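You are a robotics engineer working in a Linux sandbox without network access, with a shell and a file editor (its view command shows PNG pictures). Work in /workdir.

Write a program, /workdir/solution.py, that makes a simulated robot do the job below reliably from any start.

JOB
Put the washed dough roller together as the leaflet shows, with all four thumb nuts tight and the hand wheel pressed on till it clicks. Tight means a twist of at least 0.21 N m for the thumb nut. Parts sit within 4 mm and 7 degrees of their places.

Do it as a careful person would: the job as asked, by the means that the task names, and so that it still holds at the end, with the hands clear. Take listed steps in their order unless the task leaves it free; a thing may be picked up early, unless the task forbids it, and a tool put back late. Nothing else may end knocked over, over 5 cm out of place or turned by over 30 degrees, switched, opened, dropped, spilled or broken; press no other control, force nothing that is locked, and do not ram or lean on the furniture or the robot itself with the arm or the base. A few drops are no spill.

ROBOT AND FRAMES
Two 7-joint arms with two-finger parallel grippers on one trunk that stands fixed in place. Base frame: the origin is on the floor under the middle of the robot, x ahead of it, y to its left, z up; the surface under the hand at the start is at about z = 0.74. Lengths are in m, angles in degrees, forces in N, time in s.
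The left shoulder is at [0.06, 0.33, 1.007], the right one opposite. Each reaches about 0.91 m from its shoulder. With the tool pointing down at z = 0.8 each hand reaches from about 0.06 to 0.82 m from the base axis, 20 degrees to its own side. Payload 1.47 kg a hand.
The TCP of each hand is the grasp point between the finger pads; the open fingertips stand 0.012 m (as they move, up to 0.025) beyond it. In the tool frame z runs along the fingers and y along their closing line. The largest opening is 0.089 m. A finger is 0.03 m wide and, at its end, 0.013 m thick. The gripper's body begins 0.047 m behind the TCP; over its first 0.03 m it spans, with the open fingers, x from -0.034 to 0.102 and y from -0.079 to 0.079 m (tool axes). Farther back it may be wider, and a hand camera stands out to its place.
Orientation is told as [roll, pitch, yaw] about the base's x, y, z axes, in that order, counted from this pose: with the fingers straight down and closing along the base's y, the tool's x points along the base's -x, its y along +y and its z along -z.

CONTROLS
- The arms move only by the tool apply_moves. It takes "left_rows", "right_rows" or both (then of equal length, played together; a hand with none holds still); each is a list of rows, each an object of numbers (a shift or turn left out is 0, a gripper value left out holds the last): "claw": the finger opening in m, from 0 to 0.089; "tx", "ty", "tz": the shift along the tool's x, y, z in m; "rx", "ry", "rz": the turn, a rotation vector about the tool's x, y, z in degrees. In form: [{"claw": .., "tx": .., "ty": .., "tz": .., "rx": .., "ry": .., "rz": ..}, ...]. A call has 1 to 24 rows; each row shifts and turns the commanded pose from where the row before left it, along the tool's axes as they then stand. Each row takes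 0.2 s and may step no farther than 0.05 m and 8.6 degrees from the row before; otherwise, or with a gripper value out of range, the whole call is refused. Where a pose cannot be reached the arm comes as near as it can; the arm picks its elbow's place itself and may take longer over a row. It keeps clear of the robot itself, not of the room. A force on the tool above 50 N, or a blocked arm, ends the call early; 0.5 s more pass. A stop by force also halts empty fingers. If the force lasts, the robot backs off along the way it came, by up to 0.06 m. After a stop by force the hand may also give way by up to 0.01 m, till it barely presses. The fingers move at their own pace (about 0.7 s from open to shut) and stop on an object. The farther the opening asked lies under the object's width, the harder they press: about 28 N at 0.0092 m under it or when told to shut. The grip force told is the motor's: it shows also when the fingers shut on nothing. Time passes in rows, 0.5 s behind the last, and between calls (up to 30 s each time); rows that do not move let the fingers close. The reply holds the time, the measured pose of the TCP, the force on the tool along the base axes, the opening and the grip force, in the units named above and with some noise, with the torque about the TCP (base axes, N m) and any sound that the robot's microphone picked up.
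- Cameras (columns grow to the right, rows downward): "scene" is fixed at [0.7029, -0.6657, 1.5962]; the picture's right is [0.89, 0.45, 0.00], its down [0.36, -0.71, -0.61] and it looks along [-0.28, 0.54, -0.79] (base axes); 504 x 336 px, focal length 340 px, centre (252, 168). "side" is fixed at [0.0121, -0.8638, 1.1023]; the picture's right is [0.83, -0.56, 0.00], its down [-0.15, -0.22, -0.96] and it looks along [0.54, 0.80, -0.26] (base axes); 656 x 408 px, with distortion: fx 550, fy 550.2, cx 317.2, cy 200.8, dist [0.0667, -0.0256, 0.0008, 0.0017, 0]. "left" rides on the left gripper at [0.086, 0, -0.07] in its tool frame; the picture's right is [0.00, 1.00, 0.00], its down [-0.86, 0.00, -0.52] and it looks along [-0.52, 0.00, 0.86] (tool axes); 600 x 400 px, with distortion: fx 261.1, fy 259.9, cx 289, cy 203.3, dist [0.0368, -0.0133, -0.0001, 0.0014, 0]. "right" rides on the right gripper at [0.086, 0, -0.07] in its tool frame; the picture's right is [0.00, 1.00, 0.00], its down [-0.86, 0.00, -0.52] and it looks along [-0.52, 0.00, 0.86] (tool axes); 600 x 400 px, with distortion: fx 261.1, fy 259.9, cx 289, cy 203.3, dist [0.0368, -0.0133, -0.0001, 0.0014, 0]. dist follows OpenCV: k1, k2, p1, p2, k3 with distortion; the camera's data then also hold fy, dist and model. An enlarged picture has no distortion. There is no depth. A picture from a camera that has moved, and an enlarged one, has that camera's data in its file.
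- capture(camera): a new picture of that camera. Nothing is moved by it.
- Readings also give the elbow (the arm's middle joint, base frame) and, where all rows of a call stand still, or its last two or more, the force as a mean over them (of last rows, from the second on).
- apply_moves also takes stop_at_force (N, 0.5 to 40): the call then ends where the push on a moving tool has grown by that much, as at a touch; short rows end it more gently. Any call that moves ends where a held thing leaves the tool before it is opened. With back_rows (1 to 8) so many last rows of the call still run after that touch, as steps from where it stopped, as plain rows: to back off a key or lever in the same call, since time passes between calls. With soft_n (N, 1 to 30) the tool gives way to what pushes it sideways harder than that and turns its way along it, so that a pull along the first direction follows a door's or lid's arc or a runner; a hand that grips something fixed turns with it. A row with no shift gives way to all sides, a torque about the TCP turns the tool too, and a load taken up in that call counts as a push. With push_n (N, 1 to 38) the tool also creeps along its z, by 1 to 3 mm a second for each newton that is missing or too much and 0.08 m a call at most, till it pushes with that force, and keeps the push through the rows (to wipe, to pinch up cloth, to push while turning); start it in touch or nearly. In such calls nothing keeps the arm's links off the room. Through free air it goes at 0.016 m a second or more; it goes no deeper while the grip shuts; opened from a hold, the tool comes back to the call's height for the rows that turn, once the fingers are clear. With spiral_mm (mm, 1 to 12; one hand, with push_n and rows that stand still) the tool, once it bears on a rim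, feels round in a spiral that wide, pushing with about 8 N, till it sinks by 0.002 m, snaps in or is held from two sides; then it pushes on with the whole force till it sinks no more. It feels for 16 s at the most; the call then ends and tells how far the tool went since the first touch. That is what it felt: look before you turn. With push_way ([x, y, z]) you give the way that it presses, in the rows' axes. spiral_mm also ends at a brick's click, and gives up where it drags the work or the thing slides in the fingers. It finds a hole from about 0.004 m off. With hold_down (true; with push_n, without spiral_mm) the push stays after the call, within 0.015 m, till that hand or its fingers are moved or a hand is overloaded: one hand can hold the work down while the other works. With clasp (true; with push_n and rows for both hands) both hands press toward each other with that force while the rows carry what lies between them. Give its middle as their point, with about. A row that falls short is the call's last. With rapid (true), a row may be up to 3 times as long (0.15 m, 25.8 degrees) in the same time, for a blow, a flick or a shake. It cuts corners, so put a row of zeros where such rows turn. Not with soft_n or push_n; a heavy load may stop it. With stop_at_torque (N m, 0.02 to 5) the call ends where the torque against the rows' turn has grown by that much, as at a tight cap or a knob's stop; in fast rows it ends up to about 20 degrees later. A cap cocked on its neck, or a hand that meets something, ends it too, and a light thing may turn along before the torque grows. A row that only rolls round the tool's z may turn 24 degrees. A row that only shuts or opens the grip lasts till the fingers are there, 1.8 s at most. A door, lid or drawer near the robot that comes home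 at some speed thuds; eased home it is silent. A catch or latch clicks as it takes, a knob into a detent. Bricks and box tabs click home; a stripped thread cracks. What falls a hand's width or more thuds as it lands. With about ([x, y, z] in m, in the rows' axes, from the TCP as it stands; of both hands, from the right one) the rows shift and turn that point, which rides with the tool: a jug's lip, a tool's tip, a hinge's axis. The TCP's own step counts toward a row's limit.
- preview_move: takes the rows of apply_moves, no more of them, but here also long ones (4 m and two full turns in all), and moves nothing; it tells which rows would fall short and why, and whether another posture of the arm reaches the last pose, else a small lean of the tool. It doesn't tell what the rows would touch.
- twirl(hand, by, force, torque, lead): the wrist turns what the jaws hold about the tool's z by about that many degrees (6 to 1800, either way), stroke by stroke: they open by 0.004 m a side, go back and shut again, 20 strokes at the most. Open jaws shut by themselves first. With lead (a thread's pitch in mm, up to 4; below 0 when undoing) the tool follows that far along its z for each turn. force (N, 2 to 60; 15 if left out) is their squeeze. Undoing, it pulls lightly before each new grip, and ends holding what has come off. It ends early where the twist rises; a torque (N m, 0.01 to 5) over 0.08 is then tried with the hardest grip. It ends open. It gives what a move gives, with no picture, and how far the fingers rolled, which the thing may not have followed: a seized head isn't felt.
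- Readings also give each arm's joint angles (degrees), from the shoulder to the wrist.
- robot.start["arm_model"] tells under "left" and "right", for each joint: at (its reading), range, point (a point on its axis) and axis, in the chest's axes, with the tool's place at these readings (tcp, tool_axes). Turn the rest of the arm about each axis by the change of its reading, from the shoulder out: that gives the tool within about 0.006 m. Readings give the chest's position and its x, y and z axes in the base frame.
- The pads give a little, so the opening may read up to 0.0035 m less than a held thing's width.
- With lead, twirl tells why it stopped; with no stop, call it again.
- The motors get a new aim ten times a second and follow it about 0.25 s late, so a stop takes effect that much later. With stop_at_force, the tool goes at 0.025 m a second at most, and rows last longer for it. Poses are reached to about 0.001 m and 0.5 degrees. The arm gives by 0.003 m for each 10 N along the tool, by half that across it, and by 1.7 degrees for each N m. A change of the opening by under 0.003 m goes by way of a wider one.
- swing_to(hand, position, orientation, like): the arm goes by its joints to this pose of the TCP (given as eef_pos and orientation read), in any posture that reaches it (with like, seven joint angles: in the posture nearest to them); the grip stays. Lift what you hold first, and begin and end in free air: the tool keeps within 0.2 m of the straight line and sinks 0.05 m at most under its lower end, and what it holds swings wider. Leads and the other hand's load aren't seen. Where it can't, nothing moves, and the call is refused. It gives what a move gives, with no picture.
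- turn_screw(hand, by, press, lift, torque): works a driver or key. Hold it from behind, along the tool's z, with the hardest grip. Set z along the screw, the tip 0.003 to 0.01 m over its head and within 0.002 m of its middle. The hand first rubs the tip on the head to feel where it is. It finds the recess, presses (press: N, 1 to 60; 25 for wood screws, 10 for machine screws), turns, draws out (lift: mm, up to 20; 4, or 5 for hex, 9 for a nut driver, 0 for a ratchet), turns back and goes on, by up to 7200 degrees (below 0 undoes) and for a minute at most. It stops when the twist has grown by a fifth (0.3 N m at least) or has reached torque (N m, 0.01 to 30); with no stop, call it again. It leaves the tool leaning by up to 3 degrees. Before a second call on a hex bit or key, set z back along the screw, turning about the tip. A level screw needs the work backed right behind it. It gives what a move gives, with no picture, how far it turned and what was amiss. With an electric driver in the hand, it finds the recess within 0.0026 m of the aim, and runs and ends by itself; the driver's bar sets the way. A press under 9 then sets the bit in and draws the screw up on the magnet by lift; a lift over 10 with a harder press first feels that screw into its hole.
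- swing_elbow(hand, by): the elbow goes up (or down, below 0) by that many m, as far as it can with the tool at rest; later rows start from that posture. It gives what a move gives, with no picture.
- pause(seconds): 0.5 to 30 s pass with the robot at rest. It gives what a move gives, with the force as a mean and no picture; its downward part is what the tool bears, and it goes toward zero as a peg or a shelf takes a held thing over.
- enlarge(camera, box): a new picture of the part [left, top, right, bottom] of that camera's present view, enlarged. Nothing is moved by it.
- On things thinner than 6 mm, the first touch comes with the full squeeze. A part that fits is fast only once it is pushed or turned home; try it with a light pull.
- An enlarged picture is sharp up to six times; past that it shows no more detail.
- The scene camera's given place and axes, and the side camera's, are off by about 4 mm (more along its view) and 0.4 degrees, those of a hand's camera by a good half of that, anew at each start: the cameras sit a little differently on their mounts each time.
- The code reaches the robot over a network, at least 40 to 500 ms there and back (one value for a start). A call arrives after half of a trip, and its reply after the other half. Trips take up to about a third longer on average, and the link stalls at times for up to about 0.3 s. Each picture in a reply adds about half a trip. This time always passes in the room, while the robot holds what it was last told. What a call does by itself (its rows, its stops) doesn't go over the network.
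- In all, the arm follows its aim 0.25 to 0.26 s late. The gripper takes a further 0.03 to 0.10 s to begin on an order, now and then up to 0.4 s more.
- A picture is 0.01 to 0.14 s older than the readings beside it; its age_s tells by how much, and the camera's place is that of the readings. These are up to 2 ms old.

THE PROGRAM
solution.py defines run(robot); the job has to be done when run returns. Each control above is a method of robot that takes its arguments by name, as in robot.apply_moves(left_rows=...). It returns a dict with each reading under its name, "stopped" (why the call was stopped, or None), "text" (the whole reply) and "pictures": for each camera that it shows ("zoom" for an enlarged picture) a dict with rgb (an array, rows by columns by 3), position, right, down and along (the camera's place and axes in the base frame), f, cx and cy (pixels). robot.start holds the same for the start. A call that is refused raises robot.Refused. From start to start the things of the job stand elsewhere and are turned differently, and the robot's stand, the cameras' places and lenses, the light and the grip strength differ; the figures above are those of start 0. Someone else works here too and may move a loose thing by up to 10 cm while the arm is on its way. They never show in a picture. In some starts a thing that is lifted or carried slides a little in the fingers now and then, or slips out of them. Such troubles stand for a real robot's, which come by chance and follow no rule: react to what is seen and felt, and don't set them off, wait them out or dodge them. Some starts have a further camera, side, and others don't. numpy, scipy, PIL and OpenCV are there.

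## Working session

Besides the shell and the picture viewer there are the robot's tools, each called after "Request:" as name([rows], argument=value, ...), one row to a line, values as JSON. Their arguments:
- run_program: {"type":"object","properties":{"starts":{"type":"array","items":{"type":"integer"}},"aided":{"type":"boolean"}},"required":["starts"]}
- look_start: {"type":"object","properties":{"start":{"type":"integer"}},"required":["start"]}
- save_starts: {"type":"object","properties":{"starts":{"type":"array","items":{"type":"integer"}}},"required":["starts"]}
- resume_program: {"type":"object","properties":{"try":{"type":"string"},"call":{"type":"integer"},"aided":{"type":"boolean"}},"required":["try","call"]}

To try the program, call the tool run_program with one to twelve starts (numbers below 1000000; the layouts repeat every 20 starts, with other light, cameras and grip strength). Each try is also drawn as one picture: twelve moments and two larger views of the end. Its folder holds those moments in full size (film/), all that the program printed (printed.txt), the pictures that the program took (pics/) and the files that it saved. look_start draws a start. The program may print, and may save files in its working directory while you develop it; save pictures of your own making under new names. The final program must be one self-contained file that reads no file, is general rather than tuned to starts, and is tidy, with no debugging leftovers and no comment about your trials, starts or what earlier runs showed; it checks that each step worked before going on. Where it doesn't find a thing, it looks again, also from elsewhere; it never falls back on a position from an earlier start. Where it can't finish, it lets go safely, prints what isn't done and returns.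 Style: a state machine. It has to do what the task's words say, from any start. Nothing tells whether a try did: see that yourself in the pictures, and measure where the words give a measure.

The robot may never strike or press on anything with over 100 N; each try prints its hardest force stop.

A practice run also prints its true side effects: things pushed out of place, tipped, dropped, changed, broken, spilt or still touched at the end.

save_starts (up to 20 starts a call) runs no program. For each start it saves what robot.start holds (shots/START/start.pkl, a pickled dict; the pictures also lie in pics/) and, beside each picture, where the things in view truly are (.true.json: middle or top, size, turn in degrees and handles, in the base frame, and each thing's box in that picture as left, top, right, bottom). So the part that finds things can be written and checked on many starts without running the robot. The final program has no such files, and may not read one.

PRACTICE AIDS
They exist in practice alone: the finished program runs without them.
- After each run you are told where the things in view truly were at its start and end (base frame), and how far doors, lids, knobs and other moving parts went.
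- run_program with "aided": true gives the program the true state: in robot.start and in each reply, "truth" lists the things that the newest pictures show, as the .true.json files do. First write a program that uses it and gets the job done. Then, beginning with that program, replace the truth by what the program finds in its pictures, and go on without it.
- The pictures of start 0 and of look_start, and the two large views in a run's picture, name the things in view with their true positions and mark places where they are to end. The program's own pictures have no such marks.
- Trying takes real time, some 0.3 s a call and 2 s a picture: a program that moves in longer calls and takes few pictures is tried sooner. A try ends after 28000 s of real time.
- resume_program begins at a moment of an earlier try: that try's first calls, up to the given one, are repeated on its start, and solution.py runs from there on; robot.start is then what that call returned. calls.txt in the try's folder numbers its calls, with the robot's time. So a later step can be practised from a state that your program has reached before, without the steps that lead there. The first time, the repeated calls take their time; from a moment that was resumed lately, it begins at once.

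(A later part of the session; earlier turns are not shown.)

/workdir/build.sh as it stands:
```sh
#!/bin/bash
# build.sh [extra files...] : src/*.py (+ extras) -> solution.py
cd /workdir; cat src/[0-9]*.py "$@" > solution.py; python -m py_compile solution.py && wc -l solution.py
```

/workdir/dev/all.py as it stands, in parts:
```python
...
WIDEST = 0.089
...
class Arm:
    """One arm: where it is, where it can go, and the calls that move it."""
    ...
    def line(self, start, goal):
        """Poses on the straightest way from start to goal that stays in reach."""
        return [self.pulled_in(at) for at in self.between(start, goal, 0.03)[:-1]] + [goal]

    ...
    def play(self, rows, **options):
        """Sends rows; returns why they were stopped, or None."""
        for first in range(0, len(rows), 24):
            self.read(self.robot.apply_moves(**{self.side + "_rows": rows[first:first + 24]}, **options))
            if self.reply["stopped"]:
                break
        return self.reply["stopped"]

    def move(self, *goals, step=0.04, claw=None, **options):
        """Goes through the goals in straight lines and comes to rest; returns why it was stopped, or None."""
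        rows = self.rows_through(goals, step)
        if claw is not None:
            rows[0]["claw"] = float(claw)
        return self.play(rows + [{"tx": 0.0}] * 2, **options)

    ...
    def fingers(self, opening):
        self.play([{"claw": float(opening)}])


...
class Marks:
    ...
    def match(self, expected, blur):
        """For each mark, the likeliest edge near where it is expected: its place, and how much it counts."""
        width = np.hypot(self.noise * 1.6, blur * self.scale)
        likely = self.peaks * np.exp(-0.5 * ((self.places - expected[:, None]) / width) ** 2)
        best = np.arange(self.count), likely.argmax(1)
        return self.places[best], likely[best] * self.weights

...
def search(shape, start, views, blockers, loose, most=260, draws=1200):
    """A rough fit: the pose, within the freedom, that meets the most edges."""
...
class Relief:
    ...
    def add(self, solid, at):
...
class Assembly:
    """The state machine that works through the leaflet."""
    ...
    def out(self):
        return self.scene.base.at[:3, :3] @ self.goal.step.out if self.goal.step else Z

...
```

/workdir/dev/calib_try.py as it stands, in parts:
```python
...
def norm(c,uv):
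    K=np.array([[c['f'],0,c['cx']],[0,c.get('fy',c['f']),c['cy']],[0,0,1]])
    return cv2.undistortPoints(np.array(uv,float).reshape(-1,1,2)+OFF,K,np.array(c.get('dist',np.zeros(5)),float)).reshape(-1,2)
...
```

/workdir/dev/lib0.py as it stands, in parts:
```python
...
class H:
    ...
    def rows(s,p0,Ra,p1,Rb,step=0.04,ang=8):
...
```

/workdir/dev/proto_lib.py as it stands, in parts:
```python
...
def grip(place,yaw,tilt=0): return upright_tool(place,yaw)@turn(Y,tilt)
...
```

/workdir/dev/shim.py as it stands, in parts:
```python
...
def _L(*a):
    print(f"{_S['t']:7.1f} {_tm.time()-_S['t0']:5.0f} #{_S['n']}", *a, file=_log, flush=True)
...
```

Request:
run_program(starts=[48,32,33,34,35,36])

```text
start 48: the program ran to its end; ended at 1310 s after 615 calls; force stops 0; side effects: none; picture: runs/022_start48/film.png
truly, at the start (base frame, m): roller base middle [0.469, 0.095, 0.821], turned -131.0 degrees; steel roller middle [0.331, 0.4, 0.769], turned -180.0 degrees; wooden roller middle [0.406, 0.41, 0.769], turned -180.0 degrees; side frame middle [0.51, -0.09, 0.81], turned -90.0 degrees; gap block middle [0.28, -0.221, 0.757], turned -100.0 degrees; top block middle [0.625, -0.129, 0.753], turned -168.0 degrees; top bar middle [0.565, 0.485, 0.761], turned -180.0 degrees; feed table middle [0.485, 0.491, 0.762], turned -90.0 degrees; side frame middle [0.51, -0.16, 0.81], turned -90.0 degrees; gap block middle [0.396, -0.208, 0.765], turned 104.0 degrees; top block middle [0.544, -0.198, 0.762], turned -87.0 degrees; top bar middle [0.565, 0.335, 0.761], turned -180.0 degrees; feed table middle [0.485, 0.329, 0.762], turned -90.0 degrees; hand wheel middle [0.511, -0.262, 0.775], turned 178.0 degrees; thumb nut middle [0.674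, -0.141, 0.747], turned 90.0 degrees; thumb nut middle [0.299, -0.039, 0.747], turned -5.0 degrees
truly, at the end (base frame, m): roller base middle [0.469, 0.095, 0.821], turned -131.0 degrees; steel roller middle [0.464, 0.088, 0.794], turned 138.0 degrees; wooden roller middle [0.471, 0.096, 0.841], turned 139.0 degrees; side frame middle [0.414, 0.032, 0.815], turned -131.0 degrees; gap block middle [0.526, 0.16, 0.818], turned -131.0 degrees; top block middle [0.413, 0.032, 0.862], turned 49.0 degrees; top bar middle [0.413, 0.032, 0.882], turned 49.0 degrees; feed table middle [0.429, 0.13, 0.817], turned -131.0 degrees; side frame middle [0.526, 0.159, 0.815], turned -131.0 degrees; gap block middle [0.414, 0.033, 0.818], turned 49.0 degrees; top block middle [0.526, 0.159, 0.862], turned -131.0 degrees; top bar middle [0.526, 0.159, 0.882], turned 49.0 degrees; feed table middle [0.511, 0.06, 0.817], turned -131.0 degrees; hand wheel middle [0.388, 0.002, 0.794], turned 137.0 degrees; thumb nut middle [0.498, 0.183, 0.894], turned 22.0 degrees; thumb nut middle [0.386, 0.055, 0.894], turned -7.0 degrees
Trouble in trying to take the part: the gap block is no longer there
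The dough roller is put together.
sim 1310 s, real 2266 s, cpu 153 s, 615 calls, 247 MB

start 32: the program ran to its end; ended at 1156 s after 538 calls; force stops 0; side effects: none; picture: runs/022_start32/film.png
truly, at the start (base frame, m): roller base middle [0.528, 0.113, 0.821], turned -156.0 degrees; steel roller middle [0.381, 0.4, 0.769], turned -180.0 degrees; wooden roller middle [0.456, 0.41, 0.769], turned -180.0 degrees; side frame middle [0.56, -0.09, 0.81], turned -90.0 degrees; gap block middle [0.342, 0.058, 0.756], turned -37.0 degrees; top block middle [0.415, -0.285, 0.762], turned 176.0 degrees; top bar middle [0.615, 0.485, 0.761], turned -180.0 degrees; feed table middle [0.765, 0.479, 0.753], turned 30.0 degrees; side frame middle [0.56, -0.16, 0.81], turned -90.0 degrees; gap block middle [0.647, -0.047, 0.757], turned 151.0 degrees; top block middle [0.321, -0.241, 0.753], turned 132.0 degrees; top bar middle [0.615, 0.335, 0.761], turned -180.0 degrees; feed table middle [0.535, 0.329, 0.762], turned -90.0 degrees; hand wheel middle [0.561, -0.262, 0.775], turned 178.0 degrees; thumb nut middle [0.384, -0.029, 0.747], turned -166.0 degrees; thumb nut middle [0.34, -0.359, 0.747], turned -108.0 degrees
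truly, at the end (base frame, m): roller base middle [0.528, 0.113, 0.821], turned -156.0 degrees; steel roller middle [0.519, 0.109, 0.794], turned 114.0 degrees; wooden roller middle [0.528, 0.113, 0.841], turned 114.0 degrees; side frame middle [0.451, 0.078, 0.815], turned -156.0 degrees; gap block middle [0.451, 0.079, 0.818], turned 24.0 degrees; top block middle [0.451, 0.078, 0.862], turned -156.0 degrees; top bar middle [0.451, 0.078, 0.882], turned 24.0 degrees; feed table middle [0.506, 0.162, 0.817], turned 24.0 degrees; side frame middle [0.605, 0.148, 0.815], turned -156.0 degrees; gap block middle [0.605, 0.149, 0.818], turned 24.0 degrees; top block middle [0.606, 0.148, 0.862], turned -156.0 degrees; top bar middle [0.606, 0.148, 0.882], turned 24.0 degrees; feed table middle [0.551, 0.064, 0.817], turned -156.0 degrees; hand wheel middle [0.414, 0.063, 0.794], turned 113.0 degrees; thumb nut middle [0.62, 0.115, 0.894], turned -115.0 degrees; thumb nut middle [0.436, 0.112, 0.894], turned -6.0 degrees
The dough roller is put together.
sim 1156 s, real 2155 s, cpu 131 s, 538 calls, 222 MB

start 33: the program ran to its end; ended at 1238 s after 561 calls; force stops 0; side effects: none; picture: runs/022_start33/film.png
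truly, at the start (base frame, m): roller base middle [0.375, 0.045, 0.821], turned -13.0 degrees; steel roller middle [0.331, 0.3, 0.769], turned -180.0 degrees; wooden roller middle [0.406, 0.31, 0.769], turned -180.0 degrees; side frame middle [0.51, -0.19, 0.81], turned -90.0 degrees; gap block middle [0.536, 0.109, 0.756], turned -64.0 degrees; top block middle [0.443, -0.332, 0.762], turned 178.0 degrees; top bar middle [0.565, 0.385, 0.761], turned -180.0 degrees; feed table middle [0.485, 0.391, 0.762], turned -90.0 degrees; side frame middle [0.51, -0.26, 0.81], turned -90.0 degrees; gap block middle [0.38, -0.299, 0.765], turned -176.0 degrees; top block middle [0.617, -0.463, 0.753], turned 81.0 degrees; top bar middle [0.565, 0.235, 0.761], turned -180.0 degrees; feed table middle [0.485, 0.229, 0.762], turned -90.0 degrees; hand wheel middle [0.511, -0.362, 0.775], turned 178.0 degrees; thumb nut middle [0.455, -0.129, 0.747], turned 6.0 degrees; thumb nut middle [0.556, -0.088, 0.747], turned -51.0 degrees
truly, at the end (base frame, m): roller base middle [0.375, 0.045, 0.821], turned -13.0 degrees; steel roller middle [0.384, 0.043, 0.794], turned -103.0 degrees; wooden roller middle [0.375, 0.045, 0.841], turned -103.0 degrees; side frame middle [0.292, 0.063, 0.815], turned -13.0 degrees; gap block middle [0.291, 0.064, 0.818], turned -13.0 degrees; top block middle [0.292, 0.063, 0.862], turned 167.0 degrees; top bar middle [0.291, 0.063, 0.882], turned -13.0 degrees; feed table middle [0.363, -0.008, 0.817], turned 168.0 degrees; side frame middle [0.458, 0.026, 0.815], turned -13.0 degrees; gap block middle [0.457, 0.026, 0.818], turned 167.0 degrees; top block middle [0.458, 0.025, 0.862], turned 168.0 degrees; top bar middle [0.458, 0.026, 0.882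], turned 168.0 degrees; feed table middle [0.386, 0.097, 0.817], turned 167.0 degrees; hand wheel middle [0.496, 0.017, 0.794], turned -106.0 degrees; thumb nut middle [0.284, 0.029, 0.894], turned 12.0 degrees; thumb nut middle [0.45, -0.009, 0.894], turned -80.0 degrees
The dough roller is put together.
sim 1238 s, real 2249 s, cpu 117 s, 561 calls, 229 MB

start 34: the program ran to its end; ended at 1168 s after 572 calls; force stops 0; side effects: none; picture: runs/022_start34/film.png
truly, at the start (base frame, m): roller base middle [0.489, 0.131, 0.821], turned -2.0 degrees; steel roller middle [0.431, 0.45, 0.769], turned -180.0 degrees; wooden roller middle [0.506, 0.46, 0.769], turned -180.0 degrees; side frame middle [0.61, -0.04, 0.81], turned -90.0 degrees; gap block middle [0.509, -0.135, 0.765], turned -23.0 degrees; top block middle [0.583, 0.017, 0.753], turned 117.0 degrees; top bar middle [0.665, 0.535, 0.761], turned -180.0 degrees; feed table middle [0.585, 0.541, 0.762], turned -90.0 degrees; side frame middle [0.61, -0.11, 0.81], turned -90.0 degrees; gap block middle [0.659, 0.039, 0.756], turned 114.0 degrees; top block middle [0.382, -0.206, 0.754], turned 54.0 degrees; top bar middle [0.665, 0.385, 0.761], turned -180.0 degrees; feed table middle [0.684, 0.193, 0.753], turned -87.0 degrees; hand wheel middle [0.611, -0.212, 0.775], turned 178.0 degrees; thumb nut middle [0.391, -0.117, 0.749], turned 111.0 degrees; thumb nut middle [0.711, 0.011, 0.747], turned 95.0 degrees
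truly, at the end (base frame, m): roller base middle [0.489, 0.131, 0.821], turned -2.0 degrees; steel roller middle [0.48, 0.132, 0.794], turned 88.0 degrees; wooden roller middle [0.49, 0.131, 0.841], turned 88.0 degrees; side frame middle [0.404, 0.134, 0.815], turned -2.0 degrees; gap block middle [0.404, 0.134, 0.818], turned -1.0 degrees; top block middle [0.575, 0.129, 0.862], turned -2.0 degrees; top bar middle [0.574, 0.128, 0.882], turned -2.0 degrees; feed table middle [0.488, 0.077, 0.817], turned 178.0 degrees; side frame middle [0.574, 0.129, 0.815], turned 178.0 degrees; gap block middle [0.575, 0.13, 0.818], turned -2.0 degrees; top block middle [0.404, 0.134, 0.862], turned 178.0 degrees; top bar middle [0.403, 0.133, 0.882], turned -2.0 degrees; feed table middle [0.491, 0.186, 0.817], turned 178.0 degrees; hand wheel middle [0.365, 0.135, 0.794], turned 78.0 degrees; thumb nut middle [0.572, 0.092, 0.894], turned 89.0 degrees; thumb nut middle [0.575, 0.164, 0.894], turned 72.0 degrees
The dough roller is put together.
sim 1168 s, real 2155 s, cpu 113 s, 572 calls, 221 MB

start 35: the program ran to its end; ended at 1221 s after 564 calls; force stops 0; side effects: none; picture: runs/022_start35/film.png
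truly, at the start (base frame, m): roller base middle [0.383, 0.183, 0.821], turned -157.0 degrees; steel roller middle [0.334, 0.467, 0.769], turned 178.0 degrees; wooden roller middle [0.409, 0.475, 0.769], turned 178.0 degrees; side frame middle [0.51, -0.04, 0.81], turned -90.0 degrees; gap block middle [0.411, -0.273, 0.765], turned -10.0 degrees; top block middle [0.453, -0.176, 0.762], turned 171.0 degrees; top bar middle [0.571, 0.544, 0.761], turned 178.0 degrees; feed table middle [0.499, 0.568, 0.762], turned -106.0 degrees; side frame middle [0.51, -0.11, 0.81], turned -90.0 degrees; gap block middle [0.405, -0.059, 0.765], turned -74.0 degrees; top block middle [0.283, -0.224, 0.754], turned -96.0 degrees; top bar middle [0.566, 0.394, 0.761], turned 178.0 degrees; feed table middle [0.486, 0.391, 0.762], turned -92.0 degrees; hand wheel middle [0.51, -0.212, 0.775], turned 178.0 degrees; thumb nut middle [0.652, -0.205, 0.747], turned -48.0 degrees; thumb nut middle [0.3, -0.319, 0.747], turned -38.0 degrees
truly, at the end (base frame, m): roller base middle [0.383, 0.183, 0.821], turned -157.0 degrees; steel roller middle [0.375, 0.179, 0.794], turned 113.0 degrees; wooden roller middle [0.384, 0.182, 0.841], turned 113.0 degrees; side frame middle [0.304, 0.149, 0.815], turned -157.0 degrees; gap block middle [0.305, 0.15, 0.818], turned 23.0 degrees; top block middle [0.462, 0.217, 0.862], turned -157.0 degrees; top bar middle [0.305, 0.149, 0.882], turned 23.0 degrees; feed table middle [0.405, 0.133, 0.817], turned -157.0 degrees; side frame middle [0.462, 0.216, 0.815], turned -157.0 degrees; gap block middle [0.462, 0.217, 0.818], turned -157.0 degrees; top block middle [0.304, 0.15, 0.862], turned -157.0 degrees; top bar middle [0.461, 0.215, 0.882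], turned 23.0 degrees; feed table middle [0.363, 0.232, 0.817], turned -157.0 degrees; hand wheel middle [0.27, 0.134, 0.794], turned 112.0 degrees; thumb nut middle [0.291, 0.183, 0.894], turned 29.0 degrees; thumb nut middle [0.318, 0.117, 0.894], turned 53.0 degrees
Trouble in trying to take the part: the thumb nut is no longer there
The dough roller is put together.
sim 1221 s, real 2128 s, cpu 118 s, 564 calls, 246 MB

start 36: the program ran to its end; ended at 1149 s after 552 calls; force stops 0; side effects: none; picture: runs/022_start36/film.png
truly, at the start (base frame, m): roller base middle [0.458, 0.179, 0.821], turned 178.0 degrees; steel roller middle [0.381, 0.449, 0.769], turned 180.0 degrees; wooden roller middle [0.456, 0.46, 0.769], turned 180.0 degrees; side frame middle [0.56, -0.04, 0.81], turned -90.0 degrees; gap block middle [0.358, 0.011, 0.758], turned 60.0 degrees; top block middle [0.608, 0.024, 0.753], turned -17.0 degrees; top bar middle [0.615, 0.535, 0.761], turned -180.0 degrees; feed table middle [0.535, 0.541, 0.762], turned -90.0 degrees; side frame middle [0.56, -0.11, 0.81], turned -90.0 degrees; gap block middle [0.422, -0.304, 0.756], turned -122.0 degrees; top block middle [0.454, -0.098, 0.762], turned -138.0 degrees; top bar middle [0.615, 0.385, 0.761], turned -180.0 degrees; feed table middle [0.546, 0.337, 0.762], turned 90.0 degrees; hand wheel middle [0.56, -0.212, 0.775], turned 178.0 degrees; thumb nut middle [0.348, -0.312, 0.747], turned 98.0 degrees; thumb nut middle [0.496, -0.263, 0.756], turned 89.0 degrees
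truly, at the end (base frame, m): roller base middle [0.458, 0.179, 0.821], turned 178.0 degrees; steel roller middle [0.45, 0.18, 0.794], turned 88.0 degrees; wooden roller middle [0.46, 0.178, 0.841], turned 88.0 degrees; side frame middle [0.374, 0.182, 0.815], turned -2.0 degrees; gap block middle [0.375, 0.182, 0.818], turned -2.0 degrees; top bar middle [0.373, 0.182, 0.882], turned -2.0 degrees; feed table middle [0.461, 0.232, 0.817], turned 178.0 degrees; side frame middle [0.544, 0.177, 0.815], turned 178.0 degrees; gap block middle [0.544, 0.177, 0.818], turned 178.0 degrees; top block middle [0.374, 0.181, 0.862], turned 178.0 degrees; top bar middle [0.543, 0.176, 0.882], turned -2.0 degrees; feed table middle [0.456, 0.125, 0.817], turned -2.0 degrees; hand wheel middle [0.335, 0.184, 0.794], turned -91.0 degrees; thumb nut middle [0.542, 0.14, 0.894], turned 59.0 degrees; thumb nut middle [0.544, 0.212, 0.894], turned 106.0 degrees; thumb nut middle [0.375, 0.218, 0.894], turned 118.0 degrees
The dough roller is put together.
sim 1149 s, real 2112 s, cpu 118 s, 552 calls, 229 MB
```

View /workdir/runs/022_start36/film.png

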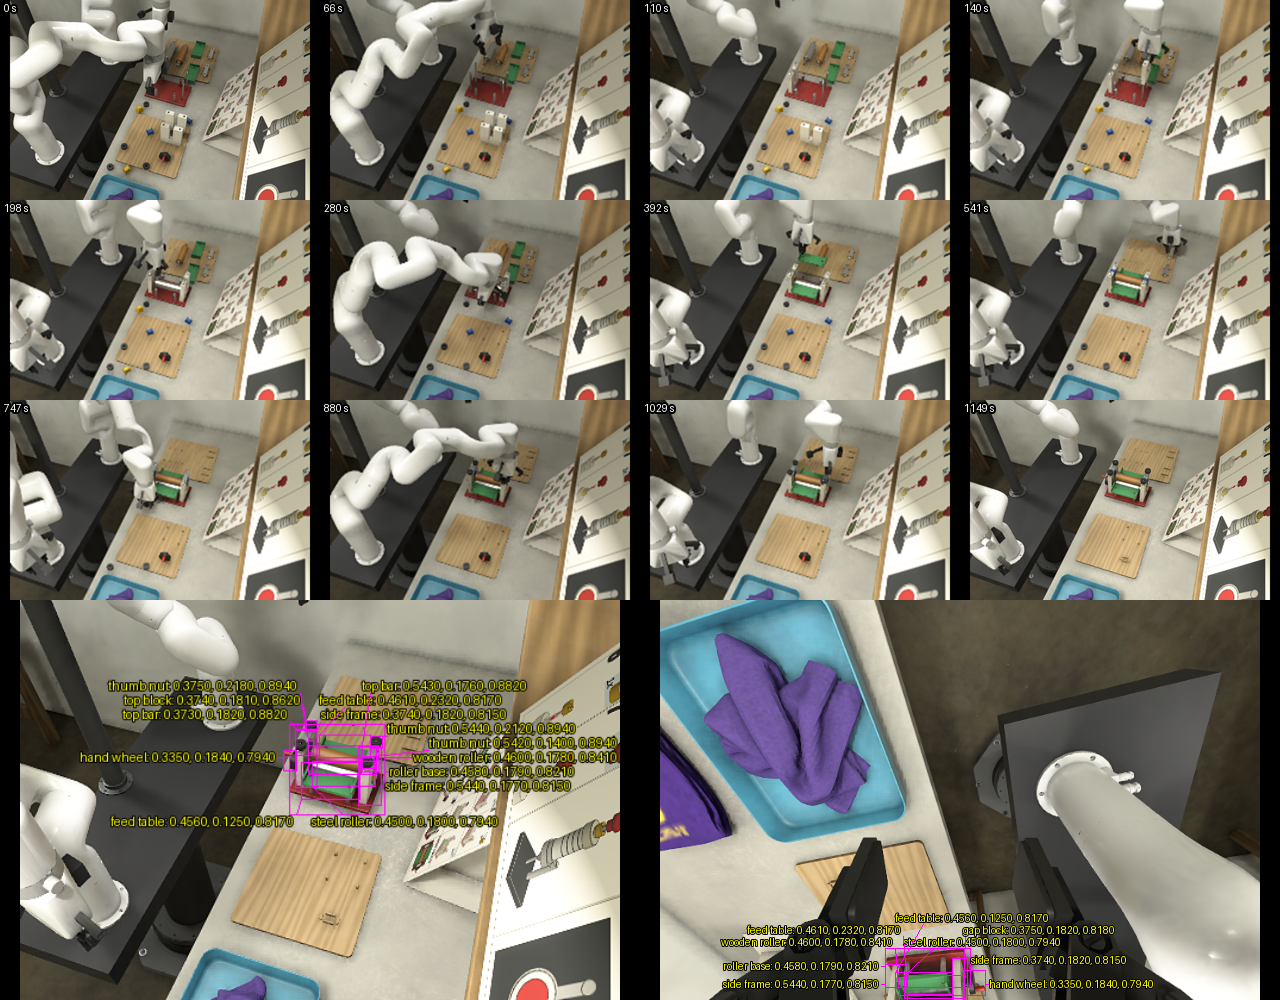

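```bash
cd /workdir && ls runs/022_start36 runs/022_start36/film && cat dev/brief.py dev/lg.sh && python3 dev/brief.py 022_start48 022_start32 022_start33 022_start34 022_start35 022_start36
```

```text
runs/022_start36:
calls.txt
film
film.png
log.txt
pics
printed.txt
rec.pkl
solution.py

runs/022_start36/film:
00_0s.png
01_66s.png
02_110s.png
03_140s.png
04_198s.png
05_280s.png
06_392s.png
07_541s.png
08_747s.png
09_880s.png
10_1029s.png
11_1149s.png
"""one line per run: per part the number of insert tries, max force, check support/offset; troubles"""
import sys,re,numpy as np
for run in sys.argv[1:]:
    out=[]; st=None; cur=None
    for l in open(f'/workdir/runs/{run}/log.txt'):
        m=re.match(r'\s*([\d.]+)\s+(\d+) #(\d+) ([A-Z_]{4,}) (.*)',l)
        if m:
            if m[4]=='TROUBLE': out.append(f"!#{m[3]}:{m[5].replace('Trouble','').replace('the ','')[:70]}"); continue
            st=m[4]
            if st=='INSERT': cur=[''.join(w[0] for w in m[5].split())+m[5][-1],1,0]; out.append(cur)
            if st=='SET_DOWN': out.append('down')
            if st=='SURVEY' and out: out.append('S')
        elif st=='INSERT':
            if 'fit measure base' in l: cur[1]+=.5
            f=re.search(r' F\[([^]]*)\]',l)
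            if f: cur[2]=max(cur[2],np.linalg.norm([float(x) for x in f[1].split()]))
        elif st=='CHECK' and ('fit check' in l or 'fit measure' in l) and cur:
            d=[float(x) for x in re.search(r' d\[([^]]*)\]',l)[1].split()]; cur.append(f"{float(re.search(r'sup ([0-9.]+)',l)[1]):.1f}/{np.linalg.norm(d):.1f}")
        if 'thud' in l: out.append('THUD')
        if 'REFUSED' in l: out.append('REF')
        if 'leant' in l: out.append('LEANT')
    print(run,' '.join(o if isinstance(o,str) else f"{o[0]}{'*%.0f'%o[1] if o[1]>1 else ''}{'(%.0fN)'%o[2] if o[2]>9 else ''}:{','.join(o[3:5] if len(o)<6 else o[3:5]+['+%d'%(len(o)-5)])}" for o in out))
#!/bin/bash
# lg.sh run from to : log lines between call numbers
awk -v a=$2 -v b=$3 '{n=substr($3,2)+0; if(n>=a&&n<=b) print}' /workdir/runs/$1/log.txt | sed -e 's/^ *\([0-9]*\)\.[0-9] *[0-9]* //' -e 's/  */ /g' -e "s/{'stop_at_force': \([0-9.]*\)}/sf\1/" -e "s/{'stop_at_torque': \([0-9.]*\)}/st\1/" -e 's/\[ /[/g' -e "s/0r {'hand'.*'like[^}]*}/swing/" -e 's/ T\[[^]]*\]//' -e 's/ e\[[^]]*\]//' -e 's/stopped in row.*was asked.*/STOP/' -e 's/; the commanded.*//' -e 's/ o\[\([^]]*\)\]/ o(\1)/' -e 's/ yaw [-0-9.]* tilt.*//' | sed -e "s/hardest press.*stops so far: [0-9]*//" | cut -c1-${W:-200}
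022_start48 sfe:0.8/1.1,0.8/1.1 sfe:0.7/1.0,0.7/1.0 srr:0.7/1.8,0.7/2.1 gbk:0.7/0.3,0.7/0.4 down !#160:pick ('gap block is no longer there') S REF gbk:0.7/0.3,0.7/0.2 fte:0.8/0.6,0.8/0.6 fte:0.7/1.0,0.7/1.0 wrr:0.6/0.9,0.6/1.0 tbk:0.7/0.9,0.7/1.4 tbk:0.7/0.6,0.7/0.7 tbr*3:0.8/1.1,0.8/1.1 tbr:0.8/0.8,0.8/0.8 tnt:0.7/0.5,0.7/0.5 tnt:0.7/0.8,0.7/0.9 tnt:0.6/0.1,0.6/0.1 tnt:0.7/0.9,0.7/1.2 hwl:0.6/1.6,0.6/1.6
022_start32 sfe:0.8/0.9,0.8/0.9 sfe:0.7/0.7,0.7/0.8 srr:0.6/0.9,0.6/1.0 REF gbk:0.7/0.4,0.7/0.4 down gbk:0.7/0.7,0.7/0.7 fte:0.8/1.4,0.8/1.3 fte:0.8/1.1,0.8/1.1 wrr:0.6/0.9,0.6/0.9 tbk:0.7/1.3,0.7/1.8 tbk:0.7/0.6,0.7/0.3 tbr*2:0.7/0.7,0.7/0.8 tbr:0.6/0.9,0.7/0.9 tnt:0.7/0.4,0.7/0.5 tnt:0.7/0.7,0.7/0.7 tnt:0.7/0.7,0.7/0.8 tnt:0.6/0.7,0.6/0.8 hwl:0.6/1.2,0.6/1.0
022_start33 sfe:0.7/1.2,0.7/1.2 sfe:0.7/1.3,0.7/1.4 srr:0.7/1.2,0.7/1.2 gbk:0.6/0.2,0.6/0.2 gbk:0.7/0.5,0.7/0.7 fte:0.8/1.0,0.8/1.0 fte:0.8/1.2,0.8/1.2 wrr:0.6/2.0,0.6/2.6 tbk:0.7/0.5,0.7/1.4 tbk:0.6/1.3,0.7/2.1 tbr:0.8/0.6,0.8/0.6 tbr*2(15N):0.8/1.0,0.8/1.1 tnt*3:0.6/0.6,0.6/0.6 tnt:0.7/1.6,0.7/2.0 tnt:0.7/0.6,0.7/0.7 tnt*3:0.6/0.7,0.6/0.8 hwl:0.6/1.6,0.6/1.6
022_start34 sfe:0.7/1.4,0.7/1.6 sfe:0.8/1.6,0.8/1.7 srr:0.6/0.5,0.6/0.6 gbk:0.6/0.6,0.6/1.0 gbk:0.6/1.5,0.6/1.6 fte:0.7/1.2,0.7/1.4 fte:0.7/0.9,0.7/1.1 wrr:0.6/1.5,0.6/1.6 tbk:0.7/0.7,0.7/0.9 down tbk:0.6/2.2,0.7/2.4 tbr*3:0.8/0.8,0.8/0.8 tbr*2:0.8/1.0,0.8/1.2 tnt:0.6/0.2,0.6/0.3 tnt:0.6/0.4,0.6/0.5 tnt:0.7/0.2,0.7/0.2 tnt:0.6/0.6,0.6/0.6 hwl:0.6/2.3,0.6/2.3
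022_start35 sfe:0.8/0.7,0.8/0.8 sfe:0.8/0.9,0.8/1.0 srr:0.7/1.2,0.7/1.2 gbk:0.7/0.3,0.7/0.3 gbk:0.7/1.0,0.7/1.0 fte:0.7/1.2,0.7/1.2 fte:0.7/1.0,0.7/1.1 wrr:0.7/1.5,0.7/1.6 tbk:0.6/1.5,0.6/1.2 tbk:0.8/0.8,0.8/1.3 tbr:0.8/0.7,0.8/0.8 tbr:0.8/0.7,0.8/0.7 tnt:0.6/0.6,0.6/0.7 !#366:pick ('thumb nut is no longer there') S tnt:0.6/1.3,0.6/1.4 tnt:0.6/0.5,0.6/0.5 tnt:0.6/0.2,0.6/0.1 hwl:0.6/2.2,0.6/2.3
022_start36 sfe:0.8/1.2,0.8/1.3 sfe:0.8/1.0,0.8/1.1 srr:0.6/1.0,0.6/1.2 gbk:0.6/0.5,0.6/0.4 down gbk:0.7/0.9,0.7/1.1 fte:0.7/0.5,0.7/0.6 fte:0.8/1.4,0.8/1.4 wrr:0.6/1.0,0.7/1.8 tbk:0.7/0.9,0.7/1.4 tbk:0.6/1.4,0.6/2.0 tbr:0.8/0.9,0.7/1.0 tbr:0.8/0.6,0.8/0.6 tnt:0.6/0.2,0.6/0.4 tnt:0.7/0.3,0.7/0.3 tnt:0.7/0.3,0.7/0.3 tnt:0.7/0.5,0.7/0.5 hwl:0.6/2.3,0.6/2.3
```

```bash
cd /workdir && python3 dev/brief.py 021_start27 021_start26 021_start25 021_start29 021_start31 020_start1 020_start2 020_start3 020_start19 | cut -c1-900; grep -n "TROUBLE" runs/021_start27/log.txt | cut -c1-150; grep -n "REFUSED" runs/022_*/log.txt | cut -c1-420
```

```text
021_start27 sfe:0.8/0.9,0.8/0.9 sfe:0.8/1.0,0.8/1.0 srr:0.7/1.0,0.7/1.0 gbk:0.7/0.6,0.6/0.9 gbk:0.7/0.6,0.7/0.6 fte:0.8/0.8,0.8/0.9 !#166:carry Dropped('feed table has left fingers') S THUD !#200:carry Dropped('feed table has left fingers') S fte:0.7/1.1,0.7/1.1 wrr:0.4/1.0,0.4/1.3 tbk:0.7/0.5,0.7/0.4 tbk:0.7/1.3,0.7/1.8 tbr:0.8/0.8,0.8/0.8 tbr:0.8/0.6,0.8/0.6 tnt:0.7/0.4,0.7/0.5 tnt:0.6/1.0,0.6/1.1 tnt:0.6/0.1,0.6/0.3 tnt:0.6/0.4,0.6/0.4 hwl:0.7/2.1,0.7/2.0
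021_start26 sfe:0.8/0.7,0.8/0.7 sfe:0.8/0.5,0.8/0.6 srr:0.6/1.2,0.6/1.3 gbk:0.7/0.7,0.7/0.8 gbk:0.6/1.1,0.6/1.4 !#160:carry ('it is not clear how feed table lies in fingers') down S fte:0.7/1.0,0.7/1.1 fte:0.7/1.3,0.7/1.4 wrr:0.6/1.2,0.6/2.0 tbk:0.7/0.3,0.7/0.8 tbk:0.6/0.5,0.6/0.5 tbr:0.8/0.7,0.8/0.8 tbr:0.8/0.7,0.8/0.7 tnt:0.6/0.2,0.6/0.3 tnt:0.6/0.9,0.6/1.0 !#458:pick ('fingers met something on their way to thumb nut') S tnt:0.7/0.4,0.7/0.4 tnt:0.6/0.3,0.6/0.4 hwl:0.6/1.6,0.6/2.2
021_start25 sfe:0.7/0.9,0.7/1.1 sfe:0.8/1.0,0.8/1.0 srr:0.7/1.1,0.7/1.0 gbk:0.7/0.9,0.7/1.0 gbk:0.7/1.4,0.7/1.4 fte:0.7/1.2,0.7/1.2 fte:0.7/0.6,0.7/0.7 wrr:0.7/1.1,0.7/2.3 tbk:0.7/0.6,0.7/0.5 down tbk:0.8/0.7,0.8/0.8 tbr:0.7/1.2,0.7/2.7 tbr*2:0.7/0.6,0.8/1.1 tnt*2:0.7/0.4,0.7/0.6 tnt:0.6/0.3,0.6/0.4 tnt:0.7/0.2,0.7/0.3 tnt:0.6/0.2,0.6/0.2 hwl:0.6/1.7,0.6/1.8
021_start29 sfe:0.7/1.6,0.7/1.6 sfe:0.8/1.6,0.8/1.6 srr:0.6/1.4,0.6/1.6 !#102:pick ('fingers did not close on gap block as they should') S gbk:0.6/0.4,0.6/0.1 gbk:0.6/1.1,0.6/1.2 fte:0.6/1.4,0.6/1.4 fte:0.7/0.7,0.7/0.7 wrr:0.4/1.4,0.5/1.5 tbk:0.7/1.4,0.7/1.6 !#275:pick ('fingers met something on their way to top block') S !#314:pick ('fingers met something on their way to top block') S down tbk:0.6/1.1,0.6/1.3 tbr:0.8/0.8,0.8/0.8 tbr:0.7/1.3,0.7/1.5 tnt:0.6/1.2,0.6/1.3 tnt*2:0.7/0.8,0.7/1.0 tnt*2:0.6/0.7,0.6/0.8 tnt:0.7/0.2,0.7/0.4 hwl:0.7/2.0,0.7/2.1
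021_start31 sfe:0.7/0.9,0.7/0.9 sfe:0.7/0.9,0.7/1.0 srr:0.7/0.6,0.7/1.2 gbk:0.6/1.2,0.6/1.5 gbk:0.6/0.9,0.7/1.0 fte:0.8/1.3,0.8/1.4 fte:0.7/1.3,0.7/1.4 wrr:0.6/1.3,0.6/1.4 tbk:0.6/0.3,0.6/0.4 tbk:0.7/0.6,0.7/0.8 tbr:0.7/1.2,0.7/1.4 tbr:0.8/1.1,0.8/1.3 tnt*2:0.6/0.1,0.6/0.1 tnt:0.7/0.3,0.7/0.3 tnt:0.7/0.1,0.7/0.2 tnt:0.6/0.3,0.6/0.4 hwl:0.7/2.0,0.7/2.0
020_start1 sfe:0.8/0.9 sfe:0.8/1.4 srr:0.7/0.9 gbk:0.7/1.2 gbk:0.7/1.0 fte:0.7/1.0 fte:0.7/1.1 wrr:0.7/1.3 tbk:0.7/0.7 tbk:0.7/2.0 tbr:0.7/1.1 tbr:0.8/0.5 tnt:0.7/1.2 tnt*2:0.6/0.6 !#444:carry ('thumb nut keeps shifting in fingers') down S tnt:0.6/0.1 tnt*3:0.7/0.3 hwl:0.6/1.7
020_start2 sfe*3: !#43:insert ('side frame cannot be brought home in this grip') down S REF sfe:0.8/1.0 !#95:choose ('no side frame is to be seen') S sfe:0.8/1.3 srr:0.7/1.7 down gbk:0.7/1.3 gbk:0.7/0.4 fte:0.7/1.3 fte:0.8/1.2 wrr:0.5/3.7,0.5/1.4,+9 tbk:0.8/0.5 tbk:0.6/1.7 tbr:0.7/0.5 tbr*2:0.7/1.5 tnt:0.7/0.6 tnt:0.7/0.9 tnt:0.7/0.6 tnt:0.7/0.8 hwl:0.7/2.0
020_start3 sfe:0.8/1.5 sfe:0.8/1.4 srr:0.6/1.3 gbk:0.7/1.4 gbk:0.7/0.2 fte:0.8/1.3 fte:0.7/1.3 wrr:0.5/1.2 tbk:0.6/1.5 tbk:0.7/1.0 tbr:0.8/0.9 tbr:0.7/0.6 tnt:0.7/0.9 tnt:0.7/0.4 tnt:0.6/1.1 tnt:0.7/0.5 hwl:0.6/2.5
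020_start19 sfe:0.8/1.0 sfe:0.8/1.1 srr:0.7/1.0 gbk:0.7/1.1 gbk:0.7/0.9 fte:0.8/1.2 fte:0.8/0.8 wrr:0.5/3.2 tbk:0.6/0.9 tbk:0.7/1.0 tbr*2:0.8/0.7 tbr*2:0.7/1.3 tnt*2:0.6/1.9 tnt:0.7/0.9 REF !#441:choose ('right hand did not get there (out of reach)') S tnt:0.7/0.4 REF !#523:choose ('right hand did not get there (out of reach)') S tnt:0.7/0.3 hwl:0.6/1.9
268:  338.3   485 #166 TROUBLE carry Dropped('the feed table has left the fingers')
302:  403.9   573 #200 TROUBLE carry Dropped('the feed table has left the fingers')
runs/022_start32/log.txt:212:  229.6   420 #104    REFUSED swing_to it found no way there; nothing moved {'hand': 'right', 'position': [0.4496583610670284, 0.07948227846429871, 0.9634138488014745], 'orientation': [6.3611093629270335e-15, 0.0, -66.03542855130152], 'like': [46.42356294645243, 18.408110288097006, -4.770832022195275e-15, 93.91478975181161, 0.0011798479918187915, 67.67639390134352, -67.54274192475192]}
runs/022_start48/log.txt:346:  440.0   732 #203    REFUSED swing_to it found no way there; nothing moved {'hand': 'left', 'position': [0.526186198271383, 0.15873051769659322, 0.9636813955625915], 'orientation': [0.0, -1.2722218725854067e-14, 138.8333073134097], 'like': [20.143457393304548, 5.3360677913040195, -3.1805546814635168e-15, 111.21873766642894, -0.002835877395181799, 63.443822132706124, -21.018017335108183]}
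```

```bash
cd /workdir && W=210 dev/lg.sh 021_start27 156 167; echo ...; W=210 dev/lg.sh 021_start27 186 201; echo; W=210 dev/lg.sh 020_start1 432 446
```

```text
#156 l swing p[272.7 88.5 1005.9] o(-0.2 0. 102.1) F[-0.6 -0.9 -0.5] w14.8 
#157 fit measure feed table v[39, 40] sup 0.80 n 368 d[0.6 -0.2 0.5] r[0. 0.1 -0.3] 
#157 fit measure feed table v[39, 40] sup 0.81 n 368 d[0.7 -0.2 0.5] r[0. 0.2 -0.4] 
#157 CHOOSE feed table
#157 PLAN feed table
#158 plan left cost 1.7 grip p[63. -22.4 37.4] z[0. 0.2 -1. ] w0.006 open 0.024 pick 0.3 goal [0. 54. 64.5] 0.4s
#158 PICK feed table
#159 l swing p[556.7 504.9 841.1] o(-0.1 -10.4 -180. ) F[-0.2 0.1 0.1] w14.8 
#160 l 1r p[557.3 503.2 841.5] o(0. -10.5 -179.9) F[-0. -0.1 0. ] w23.8 
#161 fit pick feed table v[41] sup 0.61 n 134 d[-0.1 0.1 -0.2] r[-0.2 -0.3 -0.1] 
#161 fit pick feed table v[41] sup 0.61 n 134 d[-0. -0. -0.] r[-0. -0. 0.] 
#162 l 8r sf5 p[557.1 504.4 794.8] o(-0.1 -10.1 -179.8) F[0.2 0. 0. ] w23.8 
#163 l 6r sf5 p[557.3 504.5 786.3] o(-0.1 -10.1 -179.8) F[0. 0.1 -0.2] w23.8 
#164 l 1r p[558. 504.7 786.7] o(0. -10.4 -179.9) F[-0.1 -0.1 0.2] w5.9 
#165 l 6r p[557.6 504.8 810.9] o(-0.1 -10.4 -179.8) F[0.1 -0.1 -0.7] w5.9 
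#165 CARRY feed table
#166 l 7r p[557.9 503.5 960.1] o(0. -10.4 -179.9) F[-1. -0.6 2.1] w0.0 stopped in row 7 (left hand): the held thing left the tool
#166 TROUBLE carry Dropped('the feed table has left the fingers')
#166 RECOVER feed table
#167 l 6r p[557.6 503.4 1009.8] o(-0.1 -10. -179.8) F[-0.3 0.3 0.2] w0.0 
#167 SURVEY feed table
...
#187 r swing p[557.9 40.9 1055.6] o(0.1 4.8 160.3) F[-0.1 -0.3 -0.2] w88.6 
#189 r swing p[602.3 -10.9 1042.6] o(0.1 -12. -49.9) F[0.5 0.7 0.2] w88.6 
#190 fit find_base base v10 sup 0.50 n 762 d[0.1 0. -0. ] r[0. 0. 0.1] 
#190 scene [('base', [463, 60, 746]), ('feed table', [551, 468, 762]), ('wooden roller', [456, 360, 768]), ('top bar', [615, 285, 761]), ('top bar', [615, 435, 760]), ('hand wheel', [620, -356, 775]), ('thumb n
#190 CHOOSE feed table
#190 PLAN feed table
#191 r swing p[240.1 -499.8 1079.9] o(0.2 -0.1 -163.4) F[0.7 0.5 -0.7] w88.6 
#192 plan left cost 1.7 grip p[63. -22.4 37.4] z[0. 0.2 -1. ] w0.006 open 0.024 pick 0.3 goal [0. 54. 64.5] 0.6s
#192 PICK feed table
#193 l swing p[567.5 531.4 841.4] o(-0.5 -9.7 -174.8) F[0.3 0.4 -0.3] w88.4 
#194 l 1r p[567.3 531.6 841.7] o(-0.5 -9.6 -174.8) F[-0.1 0.2 -0.1] w24.1 
#195 fit pick feed table v[52] sup 0.59 n 135 d[-0.2 -0.4 0.3] r[-0.2 -0. -0.1] 
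#195 fit pick feed table v[52] sup 0.59 n 135 d[0. 0. 0.] r[-0. -0. 0.] 
#196 l 8r sf5 p[566.5 531.1 794.4] o(0. -9.5 -174.3) F[0. 0.1 -0.2] w24.1 
#197 l 6r sf5 p[567. 532.2 787.5] o(0.1 -10. -174.8) F[0.1 -0.3 0.1] w24.1 
#198 l 1r p[566.9 532.6 787.5] o(-0.3 -10. -174.8) F[0.2 0.1 -0.2] w6.0 
#199 l 6r p[567.1 533. 813.3] o(-0.3 -10. -174.8) F[0.1 0.3 -0.5] w6.0 
#199 CARRY feed table
#200 l 7r p[568. 531.8 958. ] o(-0.2 -10. -174.8) F[-0.2 0.2 0.6] w0.0 heard: thud KEY heard
#200 TROUBLE carry Dropped('the feed table has left the fingers')
#200 RECOVER feed table
#201 l 6r p[567.5 531.7 957.3] o(-0.2 -10.1 -174.8) F[0.1 0.2 -0.7] w0.0 stopped in row 1 (left hand): the held thing left the tool
#201 SURVEY feed table

#432 r 3r p[347.2 -364. 823.4] o(0.5 0.3 -119.6) F[0.2 0. 0.1] w48.3 
#433 fit pick thumb nut v[83, 81, 82] sup 0.61 n 250 d[0.1 0.1 -0.4] r[-0.2 0.1 -0.4] err -
#433 fit pick thumb nut v[83] sup 0.63 n 83 d[0.2 0.2 0.1] r[-0.5 0.4 0. ] err -
#434 r 8r sf5 p[350.6 -363.7 775.2] o(0.5 0.3 -120.1) F[0.3 0.1 0.2] w48.3 
#435 r 6r sf5 p[348.9 -365.2 768.5] o(0.1 0.5 -120.1) F[0.1 0.4 -0.6] w48.3 
#436 r 1r p[349. -365.2 768.5] o(0.1 0.5 -120.1) F[-0.1 0.1 0.1] w29.1 
#437 r 6r p[349.8 -364. 791.6] o(0.1 0.5 -120.1) F[-0.2 0.2 -0.2] w29.1 
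#437 CARRY thumb nut
#438 r 7r p[349.9 -365.6 923.8] o(0.1 0.5 -120.1) F[-0.5 0.2 0.4] w29.1 
#439 r swing p[579.5 70.1 952.5] o(0. -0.1 -137.9) F[0.6 0.1 0.3] w29.1 
#440 fit measure thumb nut v[84] sup 0.69 n 77 d[-0.2 -0.1 0.1] r[-0.3 0.3 0. ] err -
#440 fit measure thumb nut v[84] sup 0.69 n 78 d[-0.4 -0.3 -0.1] r[-0.7 0.6 0. ] err -
#440 fit measure base v[84] sup 0.45 n 49 d[-0.2 -0.2 -0. ] r[0. 0. -0.1] err [-0.3 0.2 -0.2]
#440 fit measure base v[84] sup 0.47 n 49 d[-0.7 0.5 -0. ] r[0. 0. -0.7] err [-0.9 1. -0.2]
#441 r swing p[580.1 70.3 952.5] o(-0.1 0.5 -153.4) F[0.7 -0.2 -0.1] w29.1 
#442 fit measure thumb nut v[85] sup 0.66 n 78 d[-0. -0.1 0. ] r[-0.2 0.3 0. ] err -
#442 fit measure thumb nut v[85] sup 0.67 n 78 d[-0.1 -0.1 -0.1] r[-0.4 0.5 0. ] err -
#442 fit measure base v[85] sup 0.39 n 48 d[-0.3 -0.2 -0. ] r[0. 0. -0.] err [-0.4 0.3 -0.2]
#442 fit measure base v[85] sup 0.48 n 48 d[-1.6 0.9 0. ] r[0. 0. -0.9] err [-1.7 1.4 -0.2]
#443 r swing p[579.9 69.7 951.8] o(-0.1 0.6 -138.2) F[-0.3 0.3 -0.8] w29.1 
#444 fit measure thumb nut v[86] sup 0.69 n 77 d[-0. 0. -0.] r[-0. -0. 0.] err -
#444 fit measure thumb nut v[86] sup 0.69 n 78 d[-0. 0. -0.] r[-0.2 -0.1 0. ] err -
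#444 fit measure base v[86] sup 0.49 n 49 d[-0.4 -0.3 -0. ] r[0. 0. -0.] err [-0.6 0.2 -0.2]
#444 fit measure base v[86] sup 0.48 n 49 d[-1.6 1.1 0. ] r[0. 0. -1.2] err [-1.8 1.6 -0.2]
#444 TROUBLE carry Trouble('the thumb nut keeps shifting in the fingers')
#444 SET_DOWN thumb nut
#445 r swing p[349.1 -365.4 931.9] o(0.2 1.3 -120.1) F[0. -0.1 0.1] w29.1 
#446 r 6r p[348.1 -364.7 824.1] o(0.3 1. -120.1) F[0.4 -0.3 -0.3] w29.1 
```

```bash
cd /workdir && cat > dev/slides.py <<'EOF'
import sys,re,numpy as np
for run in sys.argv[1:]:
    st=None; out=[]; rows=[]
    for l in open(f'/workdir/runs/{run}/log.txt'):
        m=re.match(r'\s*([\d.]+)\s+(\d+) #(\d+) ([A-Z_]{4,}) (.*)',l)
        if m and m[4]!='TROUBLE': st=m[4]
        m=re.search(r'#(\d+)\s+fit measure (.*) v\[(\d+)\] sup ([\d.]+) n \d+ d\[([^]]*)\] r\[([^]]*)\]',l)
        if m and m[2]!='base' and st in('CARRY','INSERT'): rows.append((m[1],m[2],float(m[4]),np.array(m[5].split(),float),np.array(m[6].split(),float),st))
    for n in dict.fromkeys(r[0] for r in rows):
        rs=[r for r in rows if r[0]==n]; b=max(rs[1:] or rs,key=lambda r:r[2]); h=b if b[2]>1.2*rs[0][2]+.03 else rs[0]
        if np.linalg.norm(h[3])>1.8 or np.linalg.norm(h[4])>3: out.append(f"#{n} {h[5][0]} {h[1]} {h[2]} d{h[3]} r{h[4]}")
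    print(run,*out,sep='\n   ')
EOF
python3 dev/slides.py $(ls runs | grep "^02[12]")
```

```text
021_start25
021_start26
   #160 C feed table 0.23 d[ 5.  -8.9 -4.6] r[-15.   -7.9   0. ]
021_start27
021_start28
   #227 C gap block 0.54 d[ 0.7 -0.4 -1.7] r[0.5 0.5 0. ]
021_start29
021_start31
   #53 C side frame 0.71 d[ 0.3 -0.7 -2. ] r[-2.3 -0.2 -0.1]
022_start32
022_start33
022_start34
022_start35
022_start36
022_start48
```

```bash
cd /workdir && cat > dev/drops.py <<'EOF'

# ================= dev: lets go of parts on purpose, to exercise the recovery =================
_cross, _swing, _D = Assembly.cross, Arm.swing, dict(job=None, done=set(), rng=None)
DROP_SHARES = globals().get('DROP_SHARES', (0, 0, 0.25, 0.5))
def _c(self, arm, goal, claw=None):
    _D['job'] = self
    return _cross(self, arm, goal, claw)
def _s(self, goal):
    job = _D['job']
    if _D['rng'] is None: _D['rng'] = np.random.default_rng(int(abs(self.angles).sum() * 10))
    if job.grip and job.goal.step and job.part.kind not in _D['done'] and job.part.kind.name in globals().get('DROP_KINDS', job.part.kind.name):
        _D['done'].add(job.part.kind)
        share = _D['rng'].choice(DROP_SHARES); line = self.line(self.now, goal)
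        if share: self.move(*line[:max(1, int(share * len(line)))])
        _L('INJECT', job.part.kind.name, share, self.now[:3, 3] * 1000)
        self.play([{"claw": min(job.grip.width + 0.012, WIDEST)}, {"tx": 0.0}, {"tx": 0.0}]); self.fingers(0)
        return None
    return _swing(self, goal)
Assembly.cross, Arm.swing = _c, _s
EOF
./build.sh dev/shim.py dev/drops.py
```

```text
2169 solution.py
```

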